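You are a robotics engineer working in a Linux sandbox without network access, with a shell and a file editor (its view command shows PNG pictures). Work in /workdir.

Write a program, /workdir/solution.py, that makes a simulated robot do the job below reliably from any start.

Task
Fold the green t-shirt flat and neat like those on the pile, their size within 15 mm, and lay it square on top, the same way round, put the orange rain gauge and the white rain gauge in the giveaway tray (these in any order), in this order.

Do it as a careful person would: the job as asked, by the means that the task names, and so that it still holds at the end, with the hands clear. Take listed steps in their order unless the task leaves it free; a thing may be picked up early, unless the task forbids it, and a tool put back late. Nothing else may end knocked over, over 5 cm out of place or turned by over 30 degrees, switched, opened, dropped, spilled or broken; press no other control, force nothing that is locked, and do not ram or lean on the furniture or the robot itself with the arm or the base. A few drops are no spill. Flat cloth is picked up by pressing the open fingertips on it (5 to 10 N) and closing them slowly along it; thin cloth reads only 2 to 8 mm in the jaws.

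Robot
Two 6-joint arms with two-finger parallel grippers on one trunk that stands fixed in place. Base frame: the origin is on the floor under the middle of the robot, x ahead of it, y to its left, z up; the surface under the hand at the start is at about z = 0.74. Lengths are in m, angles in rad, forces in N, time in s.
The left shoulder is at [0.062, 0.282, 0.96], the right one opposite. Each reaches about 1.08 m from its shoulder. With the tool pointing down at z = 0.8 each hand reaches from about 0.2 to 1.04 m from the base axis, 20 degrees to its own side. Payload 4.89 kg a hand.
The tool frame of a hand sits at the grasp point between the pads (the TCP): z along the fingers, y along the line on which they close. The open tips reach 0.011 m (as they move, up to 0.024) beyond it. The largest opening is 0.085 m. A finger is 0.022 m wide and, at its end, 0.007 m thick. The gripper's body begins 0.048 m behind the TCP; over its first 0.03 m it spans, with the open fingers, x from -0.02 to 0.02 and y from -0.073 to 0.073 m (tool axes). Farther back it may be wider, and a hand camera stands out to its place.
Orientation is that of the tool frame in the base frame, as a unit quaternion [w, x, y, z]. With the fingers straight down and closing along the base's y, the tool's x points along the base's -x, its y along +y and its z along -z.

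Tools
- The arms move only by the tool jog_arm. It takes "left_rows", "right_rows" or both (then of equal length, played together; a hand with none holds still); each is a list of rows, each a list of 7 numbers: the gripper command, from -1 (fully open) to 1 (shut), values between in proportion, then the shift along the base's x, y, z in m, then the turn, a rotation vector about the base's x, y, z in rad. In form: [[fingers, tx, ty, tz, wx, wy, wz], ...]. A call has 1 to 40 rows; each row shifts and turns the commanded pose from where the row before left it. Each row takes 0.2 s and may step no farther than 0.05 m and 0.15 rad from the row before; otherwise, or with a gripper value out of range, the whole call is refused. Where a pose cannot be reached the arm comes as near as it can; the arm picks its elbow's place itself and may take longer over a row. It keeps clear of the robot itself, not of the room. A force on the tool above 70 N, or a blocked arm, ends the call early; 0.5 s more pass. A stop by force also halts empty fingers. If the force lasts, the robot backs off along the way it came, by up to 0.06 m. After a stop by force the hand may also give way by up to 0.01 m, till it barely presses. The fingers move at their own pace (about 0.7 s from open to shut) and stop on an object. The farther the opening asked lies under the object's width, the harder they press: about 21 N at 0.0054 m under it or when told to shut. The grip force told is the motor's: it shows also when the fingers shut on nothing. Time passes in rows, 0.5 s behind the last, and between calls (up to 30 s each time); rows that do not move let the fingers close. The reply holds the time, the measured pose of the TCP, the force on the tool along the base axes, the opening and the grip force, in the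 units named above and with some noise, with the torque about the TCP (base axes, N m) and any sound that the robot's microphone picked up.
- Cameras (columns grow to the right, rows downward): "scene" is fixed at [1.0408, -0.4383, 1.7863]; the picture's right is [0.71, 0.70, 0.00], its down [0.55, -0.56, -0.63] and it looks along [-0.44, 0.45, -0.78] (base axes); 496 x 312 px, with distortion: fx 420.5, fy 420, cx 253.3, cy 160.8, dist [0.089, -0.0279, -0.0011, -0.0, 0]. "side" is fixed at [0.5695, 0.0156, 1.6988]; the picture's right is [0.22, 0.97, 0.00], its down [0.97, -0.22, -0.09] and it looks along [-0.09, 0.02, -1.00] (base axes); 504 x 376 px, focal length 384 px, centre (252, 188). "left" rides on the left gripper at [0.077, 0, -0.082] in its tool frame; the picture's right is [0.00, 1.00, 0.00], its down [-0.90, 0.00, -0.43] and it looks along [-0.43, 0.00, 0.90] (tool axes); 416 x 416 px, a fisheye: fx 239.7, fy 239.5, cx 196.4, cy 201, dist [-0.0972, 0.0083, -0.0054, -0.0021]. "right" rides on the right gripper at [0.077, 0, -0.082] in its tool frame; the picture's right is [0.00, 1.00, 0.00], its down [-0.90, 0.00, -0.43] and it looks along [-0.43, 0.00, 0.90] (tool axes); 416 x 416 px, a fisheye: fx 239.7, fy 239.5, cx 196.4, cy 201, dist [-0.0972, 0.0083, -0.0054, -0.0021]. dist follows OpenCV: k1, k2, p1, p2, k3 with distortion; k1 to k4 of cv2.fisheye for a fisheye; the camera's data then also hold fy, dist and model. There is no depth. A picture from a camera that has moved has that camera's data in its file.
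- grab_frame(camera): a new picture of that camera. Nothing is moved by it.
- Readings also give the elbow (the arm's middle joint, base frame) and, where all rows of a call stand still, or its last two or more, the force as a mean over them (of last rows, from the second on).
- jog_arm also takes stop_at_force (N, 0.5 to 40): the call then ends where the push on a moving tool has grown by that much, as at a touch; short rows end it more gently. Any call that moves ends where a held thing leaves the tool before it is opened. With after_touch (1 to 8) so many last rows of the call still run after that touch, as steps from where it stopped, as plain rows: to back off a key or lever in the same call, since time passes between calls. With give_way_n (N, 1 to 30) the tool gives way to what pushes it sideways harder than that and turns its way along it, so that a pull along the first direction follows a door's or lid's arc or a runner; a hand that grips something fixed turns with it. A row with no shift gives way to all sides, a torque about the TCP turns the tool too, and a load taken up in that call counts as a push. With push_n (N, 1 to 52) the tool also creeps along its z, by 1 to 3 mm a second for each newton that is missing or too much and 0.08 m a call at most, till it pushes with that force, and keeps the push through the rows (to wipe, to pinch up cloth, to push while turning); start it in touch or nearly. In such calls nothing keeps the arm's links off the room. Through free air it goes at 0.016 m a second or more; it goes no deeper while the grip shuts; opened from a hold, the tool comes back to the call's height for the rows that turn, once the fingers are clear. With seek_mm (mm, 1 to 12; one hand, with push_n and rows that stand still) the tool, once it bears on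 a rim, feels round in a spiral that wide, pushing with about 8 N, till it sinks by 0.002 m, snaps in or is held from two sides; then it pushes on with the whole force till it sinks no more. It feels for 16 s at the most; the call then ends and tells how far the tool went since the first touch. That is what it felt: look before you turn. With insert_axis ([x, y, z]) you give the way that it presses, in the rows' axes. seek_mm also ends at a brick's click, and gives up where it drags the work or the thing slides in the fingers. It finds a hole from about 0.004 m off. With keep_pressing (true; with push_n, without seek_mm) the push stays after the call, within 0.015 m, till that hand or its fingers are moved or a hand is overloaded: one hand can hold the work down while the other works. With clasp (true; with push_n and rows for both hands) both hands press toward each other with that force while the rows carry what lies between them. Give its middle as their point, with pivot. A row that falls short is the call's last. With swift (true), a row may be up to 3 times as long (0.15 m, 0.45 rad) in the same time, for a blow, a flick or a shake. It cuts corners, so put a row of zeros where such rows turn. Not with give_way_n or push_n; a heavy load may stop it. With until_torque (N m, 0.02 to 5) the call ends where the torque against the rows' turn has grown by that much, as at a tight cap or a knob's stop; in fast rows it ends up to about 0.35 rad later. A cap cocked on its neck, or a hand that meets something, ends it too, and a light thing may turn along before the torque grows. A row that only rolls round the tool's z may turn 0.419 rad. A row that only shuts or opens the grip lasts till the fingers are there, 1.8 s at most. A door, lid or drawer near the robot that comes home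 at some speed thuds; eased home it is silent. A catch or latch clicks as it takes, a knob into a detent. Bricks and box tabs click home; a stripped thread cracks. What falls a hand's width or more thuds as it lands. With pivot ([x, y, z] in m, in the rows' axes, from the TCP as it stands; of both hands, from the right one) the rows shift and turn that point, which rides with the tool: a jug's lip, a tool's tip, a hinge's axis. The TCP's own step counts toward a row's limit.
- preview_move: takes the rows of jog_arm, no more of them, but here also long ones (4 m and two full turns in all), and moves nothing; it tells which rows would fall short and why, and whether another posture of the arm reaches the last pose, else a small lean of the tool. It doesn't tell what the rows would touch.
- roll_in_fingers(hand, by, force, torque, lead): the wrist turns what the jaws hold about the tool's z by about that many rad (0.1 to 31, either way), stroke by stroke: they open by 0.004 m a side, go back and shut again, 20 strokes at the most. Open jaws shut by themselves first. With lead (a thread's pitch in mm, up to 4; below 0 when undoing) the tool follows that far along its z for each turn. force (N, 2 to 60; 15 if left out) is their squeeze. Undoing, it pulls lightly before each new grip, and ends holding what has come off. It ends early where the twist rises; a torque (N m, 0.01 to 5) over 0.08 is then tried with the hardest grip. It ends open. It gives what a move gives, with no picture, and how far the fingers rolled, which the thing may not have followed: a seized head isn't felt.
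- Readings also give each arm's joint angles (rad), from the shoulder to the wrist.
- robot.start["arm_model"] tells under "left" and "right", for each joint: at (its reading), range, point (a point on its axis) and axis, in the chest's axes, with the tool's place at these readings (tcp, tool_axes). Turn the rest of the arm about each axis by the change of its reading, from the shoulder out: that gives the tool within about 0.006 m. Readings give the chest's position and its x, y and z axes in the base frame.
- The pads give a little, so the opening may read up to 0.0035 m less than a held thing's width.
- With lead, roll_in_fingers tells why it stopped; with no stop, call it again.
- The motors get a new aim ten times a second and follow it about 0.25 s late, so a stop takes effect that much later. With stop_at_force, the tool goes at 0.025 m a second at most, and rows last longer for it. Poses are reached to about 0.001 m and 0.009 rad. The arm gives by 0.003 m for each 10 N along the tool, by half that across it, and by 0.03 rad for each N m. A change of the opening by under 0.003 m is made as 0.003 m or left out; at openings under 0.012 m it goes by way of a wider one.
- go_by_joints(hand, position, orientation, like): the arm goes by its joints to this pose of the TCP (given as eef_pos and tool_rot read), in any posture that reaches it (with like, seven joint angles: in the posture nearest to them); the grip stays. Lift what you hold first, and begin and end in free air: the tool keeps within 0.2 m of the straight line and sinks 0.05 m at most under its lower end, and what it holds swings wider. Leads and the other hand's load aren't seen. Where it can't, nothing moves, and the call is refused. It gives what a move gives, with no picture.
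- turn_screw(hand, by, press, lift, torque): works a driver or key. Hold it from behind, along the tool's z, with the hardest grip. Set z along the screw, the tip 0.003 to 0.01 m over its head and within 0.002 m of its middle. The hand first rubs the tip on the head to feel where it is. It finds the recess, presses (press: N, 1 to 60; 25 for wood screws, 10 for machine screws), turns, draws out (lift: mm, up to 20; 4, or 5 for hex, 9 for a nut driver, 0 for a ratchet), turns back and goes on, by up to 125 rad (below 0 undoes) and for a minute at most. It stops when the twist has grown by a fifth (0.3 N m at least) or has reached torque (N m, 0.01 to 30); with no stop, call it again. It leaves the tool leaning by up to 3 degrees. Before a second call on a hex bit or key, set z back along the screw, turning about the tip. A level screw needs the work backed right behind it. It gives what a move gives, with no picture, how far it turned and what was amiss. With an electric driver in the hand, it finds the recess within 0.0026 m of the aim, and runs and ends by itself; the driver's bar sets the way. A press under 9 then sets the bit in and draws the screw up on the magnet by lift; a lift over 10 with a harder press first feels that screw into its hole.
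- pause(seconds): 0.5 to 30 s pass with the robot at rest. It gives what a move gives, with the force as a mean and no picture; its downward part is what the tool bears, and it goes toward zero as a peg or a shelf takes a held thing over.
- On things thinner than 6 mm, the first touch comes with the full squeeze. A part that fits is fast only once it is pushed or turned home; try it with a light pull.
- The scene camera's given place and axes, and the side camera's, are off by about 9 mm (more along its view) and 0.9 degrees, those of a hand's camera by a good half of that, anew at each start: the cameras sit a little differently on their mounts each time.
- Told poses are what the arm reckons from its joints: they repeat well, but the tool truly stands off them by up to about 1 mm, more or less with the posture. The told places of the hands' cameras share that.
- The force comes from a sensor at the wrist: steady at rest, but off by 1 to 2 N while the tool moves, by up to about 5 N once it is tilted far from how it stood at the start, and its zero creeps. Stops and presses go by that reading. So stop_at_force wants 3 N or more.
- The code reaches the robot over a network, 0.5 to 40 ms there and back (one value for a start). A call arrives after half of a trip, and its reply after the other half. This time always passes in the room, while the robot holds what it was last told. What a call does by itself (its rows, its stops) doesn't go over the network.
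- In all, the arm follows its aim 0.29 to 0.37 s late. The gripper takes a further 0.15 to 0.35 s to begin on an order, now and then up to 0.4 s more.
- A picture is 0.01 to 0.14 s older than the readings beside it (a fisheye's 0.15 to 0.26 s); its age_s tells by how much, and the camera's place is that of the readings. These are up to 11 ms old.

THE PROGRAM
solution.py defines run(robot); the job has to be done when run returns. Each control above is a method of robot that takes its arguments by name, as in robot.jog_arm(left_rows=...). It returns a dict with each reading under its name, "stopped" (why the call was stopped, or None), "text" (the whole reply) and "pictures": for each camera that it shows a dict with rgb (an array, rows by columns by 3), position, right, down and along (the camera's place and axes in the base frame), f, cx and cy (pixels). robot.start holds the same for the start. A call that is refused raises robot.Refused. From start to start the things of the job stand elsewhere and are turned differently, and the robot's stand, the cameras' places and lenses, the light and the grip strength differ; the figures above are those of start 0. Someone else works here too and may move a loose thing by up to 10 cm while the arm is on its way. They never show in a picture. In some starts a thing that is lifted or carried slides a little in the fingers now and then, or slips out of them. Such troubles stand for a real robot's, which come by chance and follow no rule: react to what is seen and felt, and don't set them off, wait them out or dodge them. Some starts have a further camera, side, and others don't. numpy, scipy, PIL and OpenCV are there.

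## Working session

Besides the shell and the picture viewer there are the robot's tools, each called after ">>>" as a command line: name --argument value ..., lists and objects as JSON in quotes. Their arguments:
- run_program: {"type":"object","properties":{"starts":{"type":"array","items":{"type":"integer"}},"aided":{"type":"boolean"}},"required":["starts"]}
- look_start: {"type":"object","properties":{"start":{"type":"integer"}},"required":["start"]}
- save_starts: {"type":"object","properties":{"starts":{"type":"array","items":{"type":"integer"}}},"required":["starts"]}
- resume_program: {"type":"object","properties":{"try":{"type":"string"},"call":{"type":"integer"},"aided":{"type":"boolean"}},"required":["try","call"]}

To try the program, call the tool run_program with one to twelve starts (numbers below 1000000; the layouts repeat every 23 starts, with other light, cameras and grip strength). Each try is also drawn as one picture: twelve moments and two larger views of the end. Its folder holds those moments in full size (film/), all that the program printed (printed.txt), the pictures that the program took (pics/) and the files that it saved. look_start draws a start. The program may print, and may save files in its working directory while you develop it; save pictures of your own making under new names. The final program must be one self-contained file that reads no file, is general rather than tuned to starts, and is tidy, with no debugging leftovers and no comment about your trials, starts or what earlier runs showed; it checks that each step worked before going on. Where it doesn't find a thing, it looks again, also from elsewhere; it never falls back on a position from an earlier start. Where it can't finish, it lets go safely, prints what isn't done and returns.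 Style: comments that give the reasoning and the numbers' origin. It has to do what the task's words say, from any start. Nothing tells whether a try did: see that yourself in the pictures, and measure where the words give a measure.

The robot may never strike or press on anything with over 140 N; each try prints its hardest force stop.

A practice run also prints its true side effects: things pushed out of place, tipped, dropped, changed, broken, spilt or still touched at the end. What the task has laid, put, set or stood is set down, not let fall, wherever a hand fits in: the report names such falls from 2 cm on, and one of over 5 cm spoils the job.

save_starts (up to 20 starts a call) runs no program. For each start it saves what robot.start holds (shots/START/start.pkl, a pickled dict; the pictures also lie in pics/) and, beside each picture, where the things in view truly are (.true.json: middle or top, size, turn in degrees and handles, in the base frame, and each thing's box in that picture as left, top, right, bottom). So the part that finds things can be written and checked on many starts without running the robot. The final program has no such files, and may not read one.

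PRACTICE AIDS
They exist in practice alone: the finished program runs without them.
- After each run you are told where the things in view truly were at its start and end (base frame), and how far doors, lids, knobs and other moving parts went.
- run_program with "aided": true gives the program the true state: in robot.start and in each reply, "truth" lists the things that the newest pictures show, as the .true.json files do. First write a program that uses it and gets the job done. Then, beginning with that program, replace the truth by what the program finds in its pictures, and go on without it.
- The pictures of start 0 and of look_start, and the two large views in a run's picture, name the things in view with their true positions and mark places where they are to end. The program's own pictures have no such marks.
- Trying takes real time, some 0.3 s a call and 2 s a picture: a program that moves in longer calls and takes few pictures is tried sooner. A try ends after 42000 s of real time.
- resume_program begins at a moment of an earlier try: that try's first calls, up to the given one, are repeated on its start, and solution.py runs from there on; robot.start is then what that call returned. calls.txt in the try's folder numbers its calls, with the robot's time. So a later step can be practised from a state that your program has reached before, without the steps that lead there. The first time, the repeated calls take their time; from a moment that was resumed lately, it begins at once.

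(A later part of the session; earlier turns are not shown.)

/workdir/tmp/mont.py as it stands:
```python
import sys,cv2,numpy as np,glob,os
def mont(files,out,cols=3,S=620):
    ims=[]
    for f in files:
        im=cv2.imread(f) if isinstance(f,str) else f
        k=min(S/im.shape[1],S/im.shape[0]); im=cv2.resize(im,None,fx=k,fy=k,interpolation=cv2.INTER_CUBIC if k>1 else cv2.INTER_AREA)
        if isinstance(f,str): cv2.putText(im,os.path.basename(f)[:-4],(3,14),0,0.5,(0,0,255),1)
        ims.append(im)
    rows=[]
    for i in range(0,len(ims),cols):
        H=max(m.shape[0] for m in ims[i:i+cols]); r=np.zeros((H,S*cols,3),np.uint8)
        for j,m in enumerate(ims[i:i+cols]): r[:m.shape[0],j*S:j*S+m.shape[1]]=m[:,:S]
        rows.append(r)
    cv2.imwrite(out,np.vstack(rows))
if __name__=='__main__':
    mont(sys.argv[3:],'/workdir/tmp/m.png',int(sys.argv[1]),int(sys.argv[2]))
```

View /workdir/tmp/m.png

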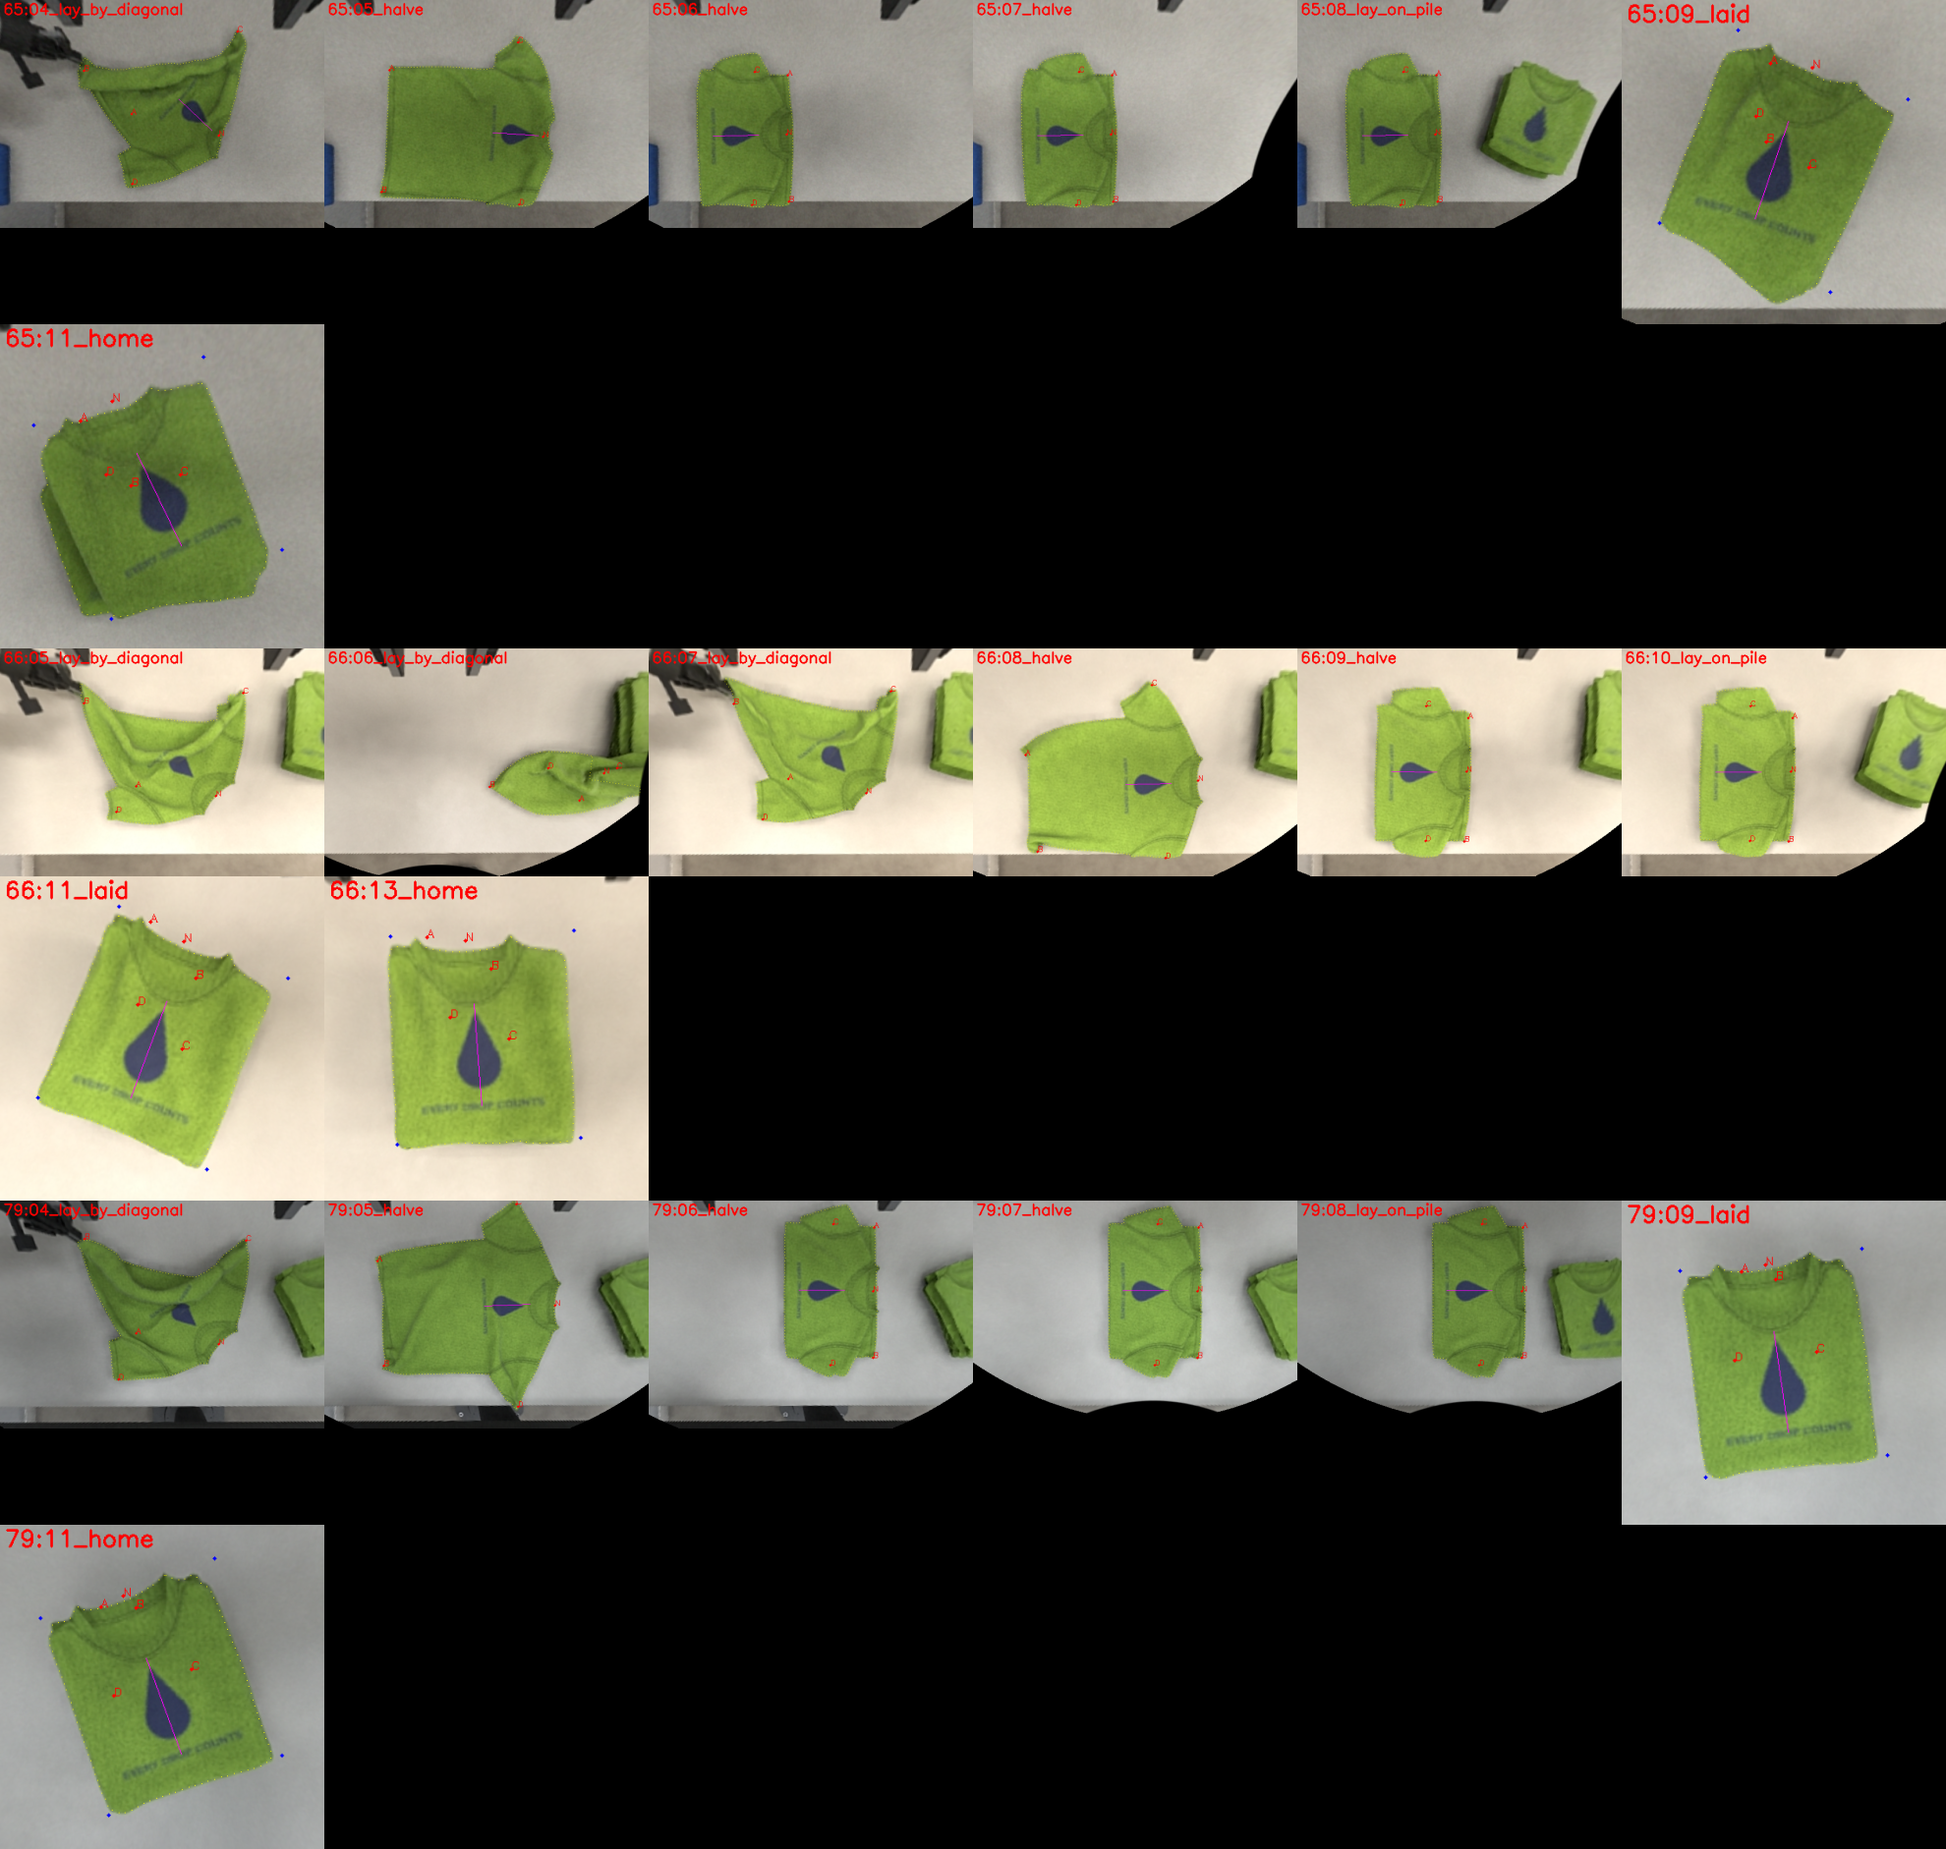

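```bash
cd /workdir && python - <<'E'
import sys,glob,cv2,numpy as np; sys.path.insert(0,'tmp')
from mont import mont
F=[]
for s in (65,66,79,77,46,58):
    im=cv2.imread(glob.glob(f'runs/024_start{s}/v*_oblique.png')[0]); L=[cv2.resize(cv2.imread(glob.glob(f'runs/024_start{s}/v*_laid.png')[0]),(200,200))]
    L[0]=cv2.copyMakeBorder(L[0],0,0,65,65,0); cv2.putText(L[0],str(s),(5,25),0,0.9,(0,0,255),2)
    L+=[im[k:k+200] for k in range(0,len(im),200)]; L+=[np.zeros((200,330,3),'u1')]*(5-len(L)); F+=L
mont(F,'tmp/m.png',5,396)
E
```

```text
(no output)
```

View /workdir/tmp/m.png

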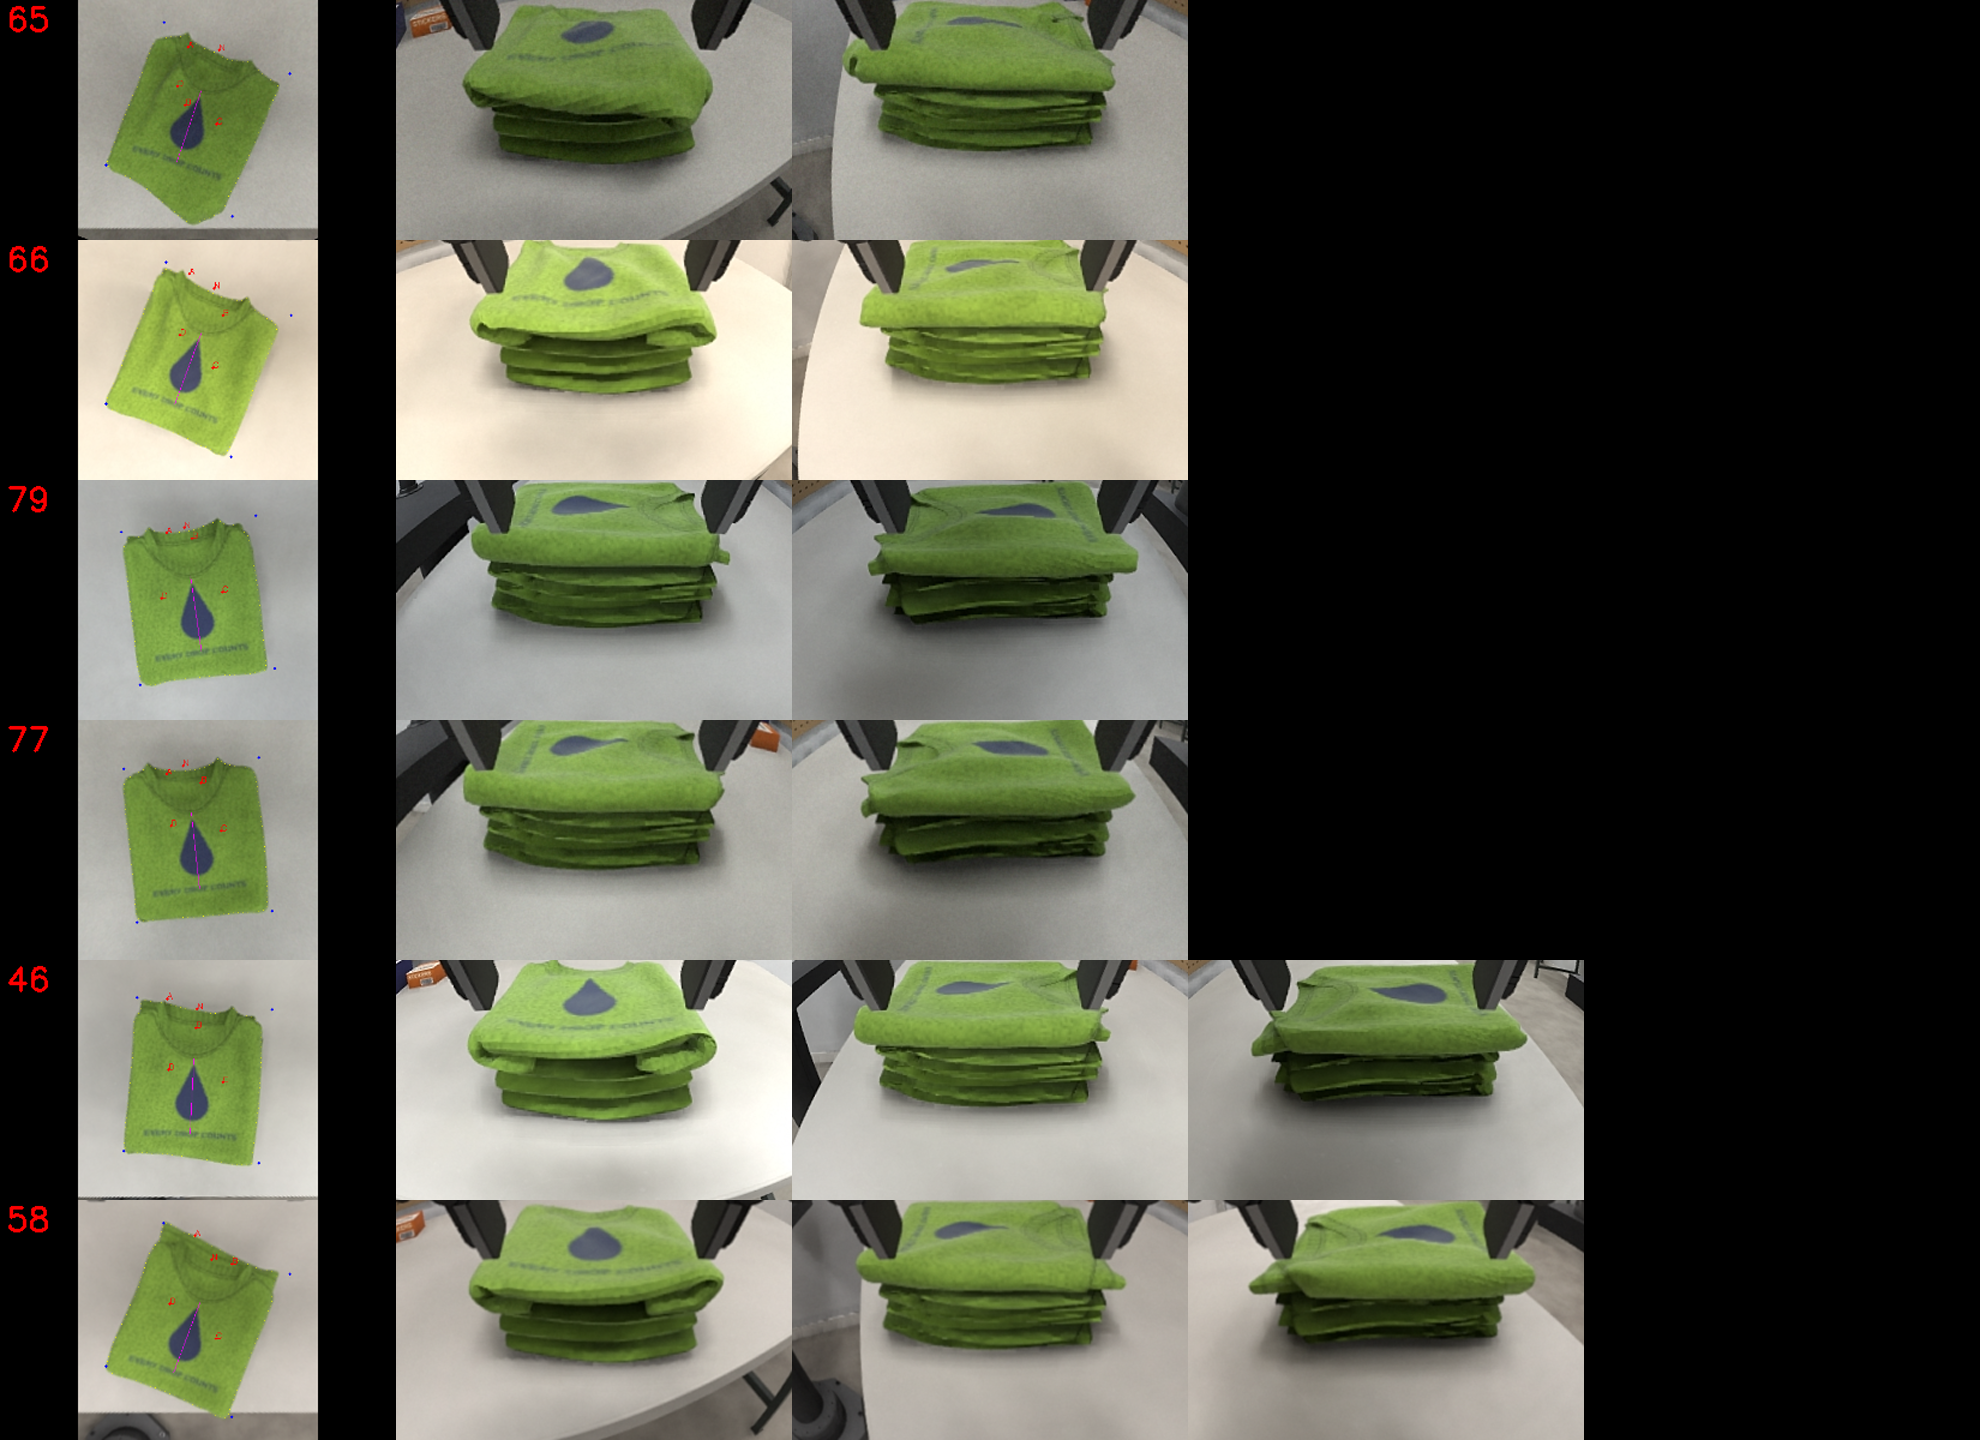

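View /workdir/runs/024_start46/film.png

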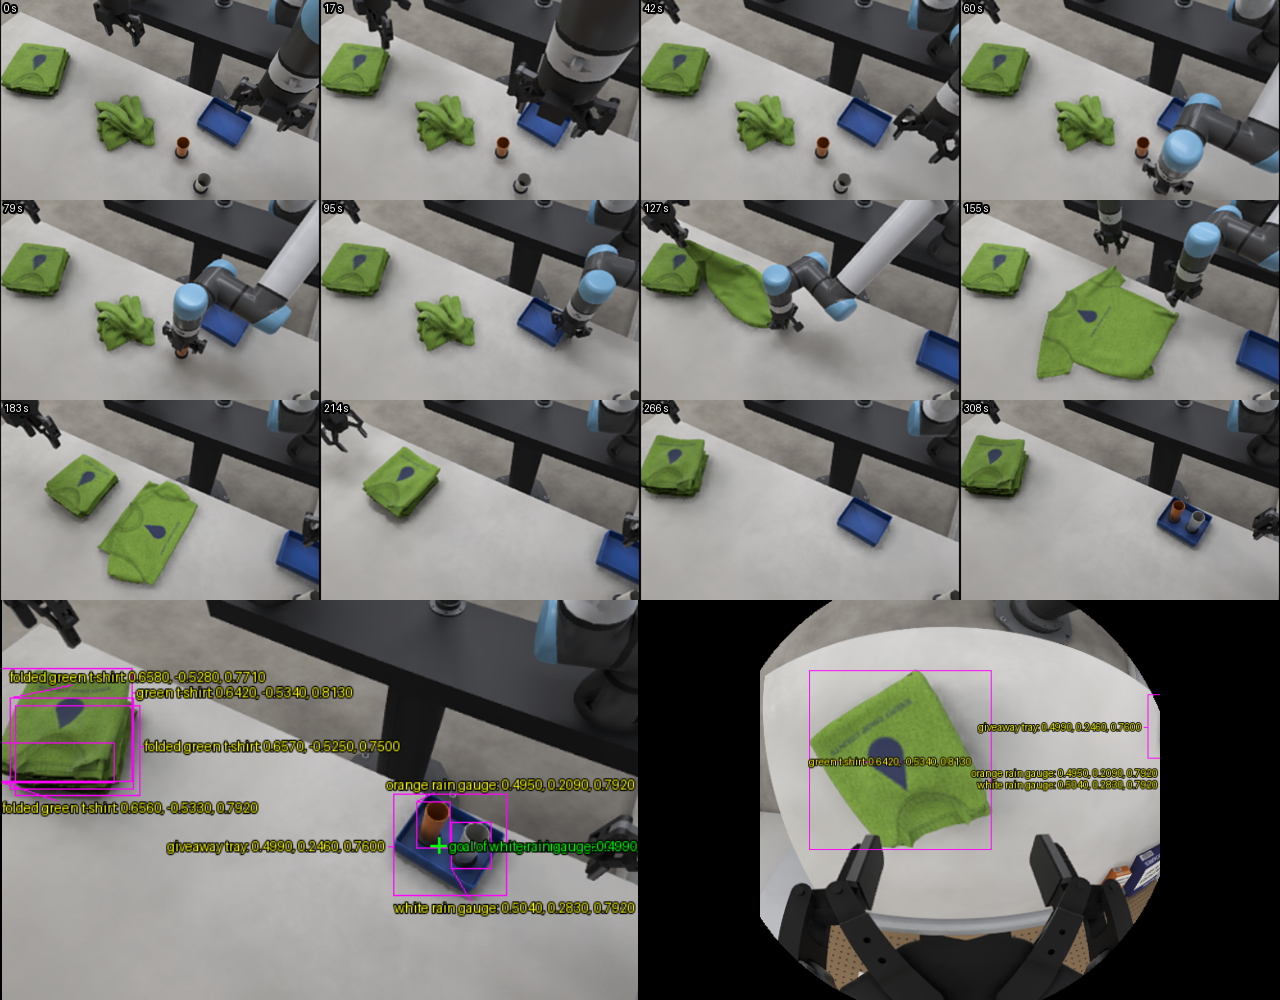

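```bash
cd /workdir && sed -n '/SLIDE/,/restore_tray/p' runs/024_start65/log.txt | grep -vE "view>travel|^  jog#[0-9]+ t=[0-9.]+  L|RESULT|OUTLINE" | cut -c1-200; for s in 66 79 77 46 58; do echo == $s; sed -n '/SLIDE/,/restore_tray/p' runs/024_start$s/log.txt | grep -E "^PILE|SHIRT"; done; grep -B2 -A2 SETBACK runs/024_start79/log.txt | cut -c1-200; grep -h CAL runs/024_*/log.txt; ls runs/024_start65/film
```

```text
SLIDE to 0.861-0.250j -0.40
  jog#133 t=182.2 lay_on_pile>fetch_pile>slide>travel L [0.75 0.42 1.04] 0.0297 R [ 0.897 -0.689  0.808] 0.0856 F 0 5  
  jog#134 t=187.6 lay_on_pile>fetch_pile>slide L [0.749 0.42  1.04 ] 0.0297 R [ 0.841 -0.233  0.806] 0.0865 F 0 17  
  jog#135 t=188.5 lay_on_pile>fetch_pile>slide L [0.75 0.42 1.04] 0.0297 R [ 0.839 -0.231  0.866] 0.0851 F 0 0 STOP stopped in row 3 (right hand): the held thing left the tool; the commanded pose is n
  jog#136 t=189.4 lay_on_pile>fetch_pile>slide L [0.75 0.42 1.04] 0.0297 R [ 0.841 -0.233  0.906] 0.0851 F 0 1  
PILE 0.857-0.260j -0.391 err ('-0.001+0.000j', '-0.007') home ('0.927-0.690j', '0.333')
SHIRT lay_on_pile open 0.5 own [[0.987, -0.022, 0.752], [0.654, -0.025, 0.741], [0.645, 0.073, 0.676], [0.996, 0.066, 0.741]] neck [0.832, -0.018, 0.747] top 0.766
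HALF ok below 0.041 bow 0.0015 skew 0.019 [0.244 0.246 0.246 0.243]
  jog#141 t=196.5 lay_on_pile>pinch>travel L [0.933 0.204 0.769] 0.0039 R [0.934 0.008 0.769] 0.0037 F 7 5  
  jog#142 t=201.2 lay_on_pile L [ 0.764 -0.026  1.121] 0.0037 R [ 0.945 -0.073  1.157] 0.0032 F 3 3  
  jog#143 t=207.0 lay_on_pile L [ 0.793 -0.118  0.844] 0.0037 R [ 0.965 -0.203  0.847] 0.0032 F 3 3  
  jog#144 t=208.9 lay_on_pile>release L [ 0.8   -0.102  0.923] 0.0297 R [ 0.961 -0.2    0.93 ] 0.0299 F 1 1  
  jog#145 t=210.7 flaw>travel L [0.749 0.421 1.041] 0.0297 R [ 0.961 -0.199  0.931] 0.0299 F 0 0  
FLAW it sticks out
PILE 0.858-0.260j -0.388 err ('-0.000+0.000j', '-0.004') home ('0.927-0.690j', '0.333')
  jog#155 t=222.9 push_home>travel L [0.75  0.42  1.041] 0.0297 R [ 0.912 -0.119  0.776] 0.0849 F 1 2  
  jog#156 t=226.7 push_home L [0.75  0.42  1.041] 0.0297 R [ 0.875 -0.524  0.779] 0.0849 F 0 7  
  jog#157 t=228.4 push_home L [0.75  0.42  1.041] 0.0297 R [ 0.867 -0.497  0.927] 0.0849 F 1 1  
PILE 0.938-0.616j 0.461 err ('0.002-0.002j', '0.008') home ('0.927-0.690j', '0.333')
  jog#160 t=232.2 push_home>travel L [0.749 0.421 1.041] 0.0297 R [ 0.873 -0.486  0.771] 0.0860 F 0 18  
  jog#161 t=234.1 push_home L [0.749 0.421 1.041] 0.0297 R [ 0.914 -0.563  0.77 ] 0.0865 F 0 37  
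  jog#162 t=235.4 push_home L [0.75  0.42  1.041] 0.0297 R [ 0.903 -0.549  0.851] 0.0849 F 0 1 STOP stopped in row 4 (right hand): the held thing left the tool; the commanded pose is now the measured 
PILE 0.973-0.683j 0.411 err ('0.002-0.005j', '0.027') home ('0.927-0.690j', '0.333')
SETBACK ('the pile is not back in its place',) push_home
  jog#165 t=239.4 travel L [0.75  0.42  1.041] 0.0297 R [ 0.751 -0.45   1.039] 0.0849 F 0 1  
== 66
PILE 0.864-0.255j -0.393 err ('-0.001+0.001j', '0.009') home ('0.925-0.365j', '-0.136')
SHIRT lay_on_pile open 0.52 own [[0.963, 0.03, 0.747], [0.638, 0.04, 0.746], [0.639, 0.142, 0.741], [0.995, 0.141, 0.741]] neck [0.823, 0.034, 0.747] top 0.766
PILE 0.864-0.255j -0.396 err ('-0.001+0.001j', '0.005') home ('0.925-0.365j', '-0.136')
PILE 0.950-0.278j -0.050 err ('-0.001+0.001j', '-0.015') home ('0.925-0.365j', '-0.136')
PILE 0.941-0.370j 0.003 err ('-0.001-0.001j', '-0.032') home ('0.925-0.365j', '-0.136')
== 79
PILE 0.462-0.243j 0.120 err ('0.001+0.000j', '-0.003') home ('0.469-0.316j', '0.360')
SHIRT lay_on_pile open 0.52 own [[0.677, -0.065, 0.742], [0.333, -0.063, 0.75], [0.314, 0.05, 0.741], [0.686, 0.043, 0.741]] neck [0.509, -0.062, 0.747] top 0.769
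PILE 0.462-0.242j 0.119 err ('0.001+0.001j', '-0.003') home ('0.469-0.316j', '0.360')
PILE 0.474-0.317j 0.334 err ('0.000-0.001j', '0.003') home ('0.469-0.316j', '0.360')
== 77
PILE 0.459-0.330j 0.095 err ('-0.000+0.000j', '0.008') home ('0.466-0.720j', '0.397')
SHIRT lay_on_pile open 0.5 own [[0.679, -0.087, 0.743], [0.353, -0.072, 0.742], [0.334, -0.003, 0.741], [0.688, 0.019, 0.741]] neck [0.511, -0.105, 0.747] top 0.771
PILE 0.459-0.331j 0.092 err ('-0.000-0.001j', '0.004') home ('0.466-0.720j', '0.397')
PILE 0.491-0.664j 0.458 err ('-0.000-0.000j', '-0.013') home ('0.466-0.720j', '0.397')
PILE 0.453-0.698j 0.444 err ('0.000+0.001j', '-0.010') home ('0.466-0.720j', '0.397')
PILE 0.459-0.730j 0.314 err ('-0.000+0.000j', '-0.017') home ('0.466-0.720j', '0.397')
== 46
PILE 0.628-0.313j -0.089 err ('0.001+0.000j', '-0.001') home ('0.653-0.526j', '0.401')
SHIRT lay_on_pile open 0.51 own [[0.806, -0.109, 0.742], [0.468, -0.099, 0.753], [0.462, 0.013, 0.741], [0.823, 0.006, 0.741]] neck [0.655, -0.099, 0.747] top 0.774
PILE 0.628-0.313j -0.089 err ('0.001-0.000j', '-0.002') home ('0.653-0.526j', '0.401')
PILE 0.655-0.475j 0.343 err ('0.000-0.000j', '-0.006') home ('0.653-0.526j', '0.401')
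PILE 0.671-0.522j 0.449 err ('0.000-0.000j', '-0.005') home ('0.653-0.526j', '0.401')
PILE 0.656-0.533j 0.470 err ('0.000+0.000j', '-0.001') home ('0.653-0.526j', '0.401')
== 58
PILE 0.629-0.385j -0.385 err ('0.001-0.000j', '-0.001') home ('0.628-0.780j', '-0.006')
SHIRT lay_on_pile open 0.52 own [[0.849, -0.123, 0.743], [0.563, -0.084, 0.748], [0.497, -0.024, 0.745], [0.89, 0.035, 0.741]] neck [0.698, -0.096, 0.746] top 0.78
PILE 0.630-0.385j -0.386 err ('0.001+0.000j', '-0.002') home ('0.628-0.780j', '-0.006')
PILE 0.630-0.729j -0.062 err ('0.001-0.000j', '-0.010') home ('0.628-0.780j', '-0.006')
PILE 0.635-0.789j 0.045 err ('0.001-0.000j', '-0.008') home ('0.628-0.780j', '-0.006')
  jog#11 t=8.9 __init__>calibrate>travel L [0.533 0.25  1.2  ] 0.0852 R [ 0.373 -0.419  0.97 ] 0.0852 F 0 4  
  jog#13 t=10.2 __init__>calibrate>travel L [0.533 0.25  1.2  ] 0.0852 R [ 0.376 -0.385  1.012] 0.0852 F 0 4  
SETBACK ('an arm fell short',) __init__>calibrate>travel
  jog#15 t=11.9 __init__>calibrate>travel L [0.533 0.25  1.2  ] 0.0852 R [ 0.395 -0.223  0.97 ] 0.0852 F 1 1  
  jog#17 t=13.4 __init__>calibrate>travel L [0.533 0.25  1.2  ] 0.0852 R [ 0.368 -0.115  1.03 ] 0.0852 F 0 2  
CAL right 0.626-0.532j [ -5.617  -2.429  -5.157 -10.027  11.995  -5.738]
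CAL left 0.678+0.161j [-3.029 -2.239 -5.176  5.533 -0.365  1.325]
CAL right 0.600-0.774j [-0.803  2.869 -4.554 -4.67  10.04   1.358]
CAL left 0.811+0.265j [ -1.997   7.426   9.648 -13.13   10.001  -1.953]
CAL right 0.899-0.694j [  0.7    -2.667   3.593 -18.477  -8.991   4.464]
CAL left 0.793+0.137j [ -4.963  -0.8     7.79    5.869   8.903 -11.586]
CAL right 0.898-0.356j [ -0.424   0.678 -11.258  11.808   2.661  10.097]
CAL left 0.772+0.303j [-1.328  4.162  1.943 -0.3   -3.871 -1.943]
CAL right 0.439-0.726j [ 0.53   1.093  5.19  -5.15   3.405 -0.926]
CAL left 0.666-0.016j [  2.909   1.799  -2.179 -10.345  -0.849   3.732]
CAL right 0.442-0.320j [  4.107  -1.07   -1.316 -11.824   8.819   2.469]
CAL left 0.525+0.213j [-0.541  6.269 -3.558  2.518  6.036  5.471]
00_0s.png
01_17s.png
02_38s.png
03_56s.png
04_74s.png
05_95s.png
06_124s.png
07_148s.png
08_177s.png
09_212s.png
10_268s.png
11_304s.png
```

```bash
cd /workdir && python - <<'E'
import pickle,numpy as np,glob,json
L=pickle.load(open('dev/layouts.pkl','rb'))
for S in range(23):
    T={round(t['centre'][2],2):t for t in L[S] if t['name']=='folded green t-shirt' and 'centre' in t}
    top=T[max(T)]; u=np.exp(1j*np.radians(top['yaw']+90))
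    print(S,[(z,np.round((complex(*t['centre'][:2])-complex(*top['centre'][:2]))/u,3).item(),round(t['yaw']-top['yaw'],1)) for z,t in sorted(T.items())])
print([t for t in L[0] if t['name']=='folded green t-shirt'][:3])
E
python - <<'E'
import sys,glob,cv2,numpy as np,pickle; sys.path[:0]=['/workdir/tmp','/workdir/dev']
from mont import mont
F=[]
for s in (65,77):
    fs=sorted(glob.glob(f'/workdir/runs/024_start{s}/pics/*_right.png')); print(fs[-4:])
    F+=[cv2.imread(f)[::-1,::-1].copy() for f in fs[-3:]]+[cv2.imread(sorted(glob.glob(f'/workdir/runs/024_start{s}/film/*'))[-1])]
mont(F,'/workdir/tmp/m.png',4,490)
E
```

```text
0 [(0.75, (0.001-0.001j), -2.0), (0.77, (0.005+0.004j), 1.0), (0.79, 0j, 0.0)]
1 [(0.75, (-0.002-0.005j), -1.0), (0.77, (0.004+0.003j), 1.0), (0.79, 0j, 0.0)]
2 [(0.75, (-0.002+0.002j), -2.0), (0.77, (0.003+0.008j), 1.0), (0.79, 0j, 0.0)]
3 [(0.75, (-0.001-0.002j), -1.0), (0.77, (0.004+0.005j), 1.0), (0.79, 0j, 0.0)]
4 [(0.75, (-0.001-0.003j), -1.0), (0.77, (0.006+0.002j), 1.0), (0.79, 0j, 0.0)]
5 [(0.75, (-0.001-0.005j), -2.0), (0.77, (0.005+0.003j), 1.0), (0.79, 0j, 0.0)]
6 [(0.75, (-0.001-0.007j), -1.0), (0.77, (0.004+0j), 1.0), (0.79, 0j, 0.0)]
7 [(0.75, (-0.002-0.002j), -2.0), (0.77, (0.006+0.002j), 1.0), (0.79, 0j, 0.0)]
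8 [(0.77, (0.005+0.004j), 1.0), (0.79, 0j, 0.0)]
9 [(0.75, (0.003+0.003j), -1.0), (0.77, (0.008+0.008j), 1.0), (0.79, 0j, 0.0)]
10 [(0.77, (0.005+0.005j), 1.0), (0.79, 0j, 0.0)]
11 [(0.75, (0.001-0j), -1.0), (0.77, (0.006+0.004j), 2.0), (0.79, 0j, 0.0)]
12 [(0.75, (-0.002-0.002j), -2.0), (0.77, (0.006+0.006j), 1.0), (0.79, 0j, 0.0)]
13 [(0.75, (-0-0.006j), -1.0), (0.77, (0.006-0.002j), 1.0), (0.79, 0j, 0.0)]
14 [(0.75, 0j, -1.0), (0.77, (0.005+0.004j), 2.0), (0.79, 0j, 0.0)]
15 [(0.75, (-0-0.002j), -2.0), (0.77, (0.005+0.004j), 1.0), (0.79, 0j, 0.0)]
16 [(0.75, (-0.002-0.001j), -1.0), (0.77, (0.005+0.004j), 1.0), (0.79, 0j, 0.0)]
17 [(0.75, (-0-0.009j), -2.0), (0.77, (0.005-0.003j), 1.0), (0.79, 0j, 0.0)]
18 [(0.75, (0.004+0.004j), -2.0), (0.77, (0.008+0.01j), 1.0), (0.79, 0j, 0.0)]
19 [(0.77, (0.006+0.006j), 1.0), (0.79, 0j, 0.0)]
20 [(0.79, 0j, 0)]
21 [(0.75, (0.004+0.005j), -1.0), (0.77, (0.009+0.011j), 2.0), (0.79, 0j, 0.0)]
22 [(0.75, (-0.001-0.003j), -1.0), (0.77, (0.005+0.002j), 2.0), (0.79, 0j, 0.0)]
[{'name': 'folded green t-shirt', 'centre': [0.652, -0.527, 0.792], 'size': [0.215, 0.244, 0.021], 'yaw': -67.0, 'tilt': 0, 'foot_top_z': [0.781, 0.802]}, {'name': 'folded green t-shirt', 'centre': [0.655, -0.521, 0.771], 'size': [0.215, 0.244, 0.021], 'yaw': -66.0, 'tilt': 0, 'foot_top_z': [0.759, 0.783]}, {'name': 'folded green t-shirt', 'centre': [0.653, -0.528, 0.75], 'size': [0.215, 0.244, 0.021], 'yaw': -69.0, 'tilt': 0, 'foot_top_z': [0.738, 0.762]}]
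['/workdir/runs/024_start65/pics/180_right.png', '/workdir/runs/024_start65/pics/183_right.png', '/workdir/runs/024_start65/pics/189_right.png', '/workdir/runs/024_start65/pics/194_right.png']
['/workdir/runs/024_start77/pics/175_right.png', '/workdir/runs/024_start77/pics/181_right.png', '/workdir/runs/024_start77/pics/186_right.png', '/workdir/runs/024_start77/pics/192_right.png']
```

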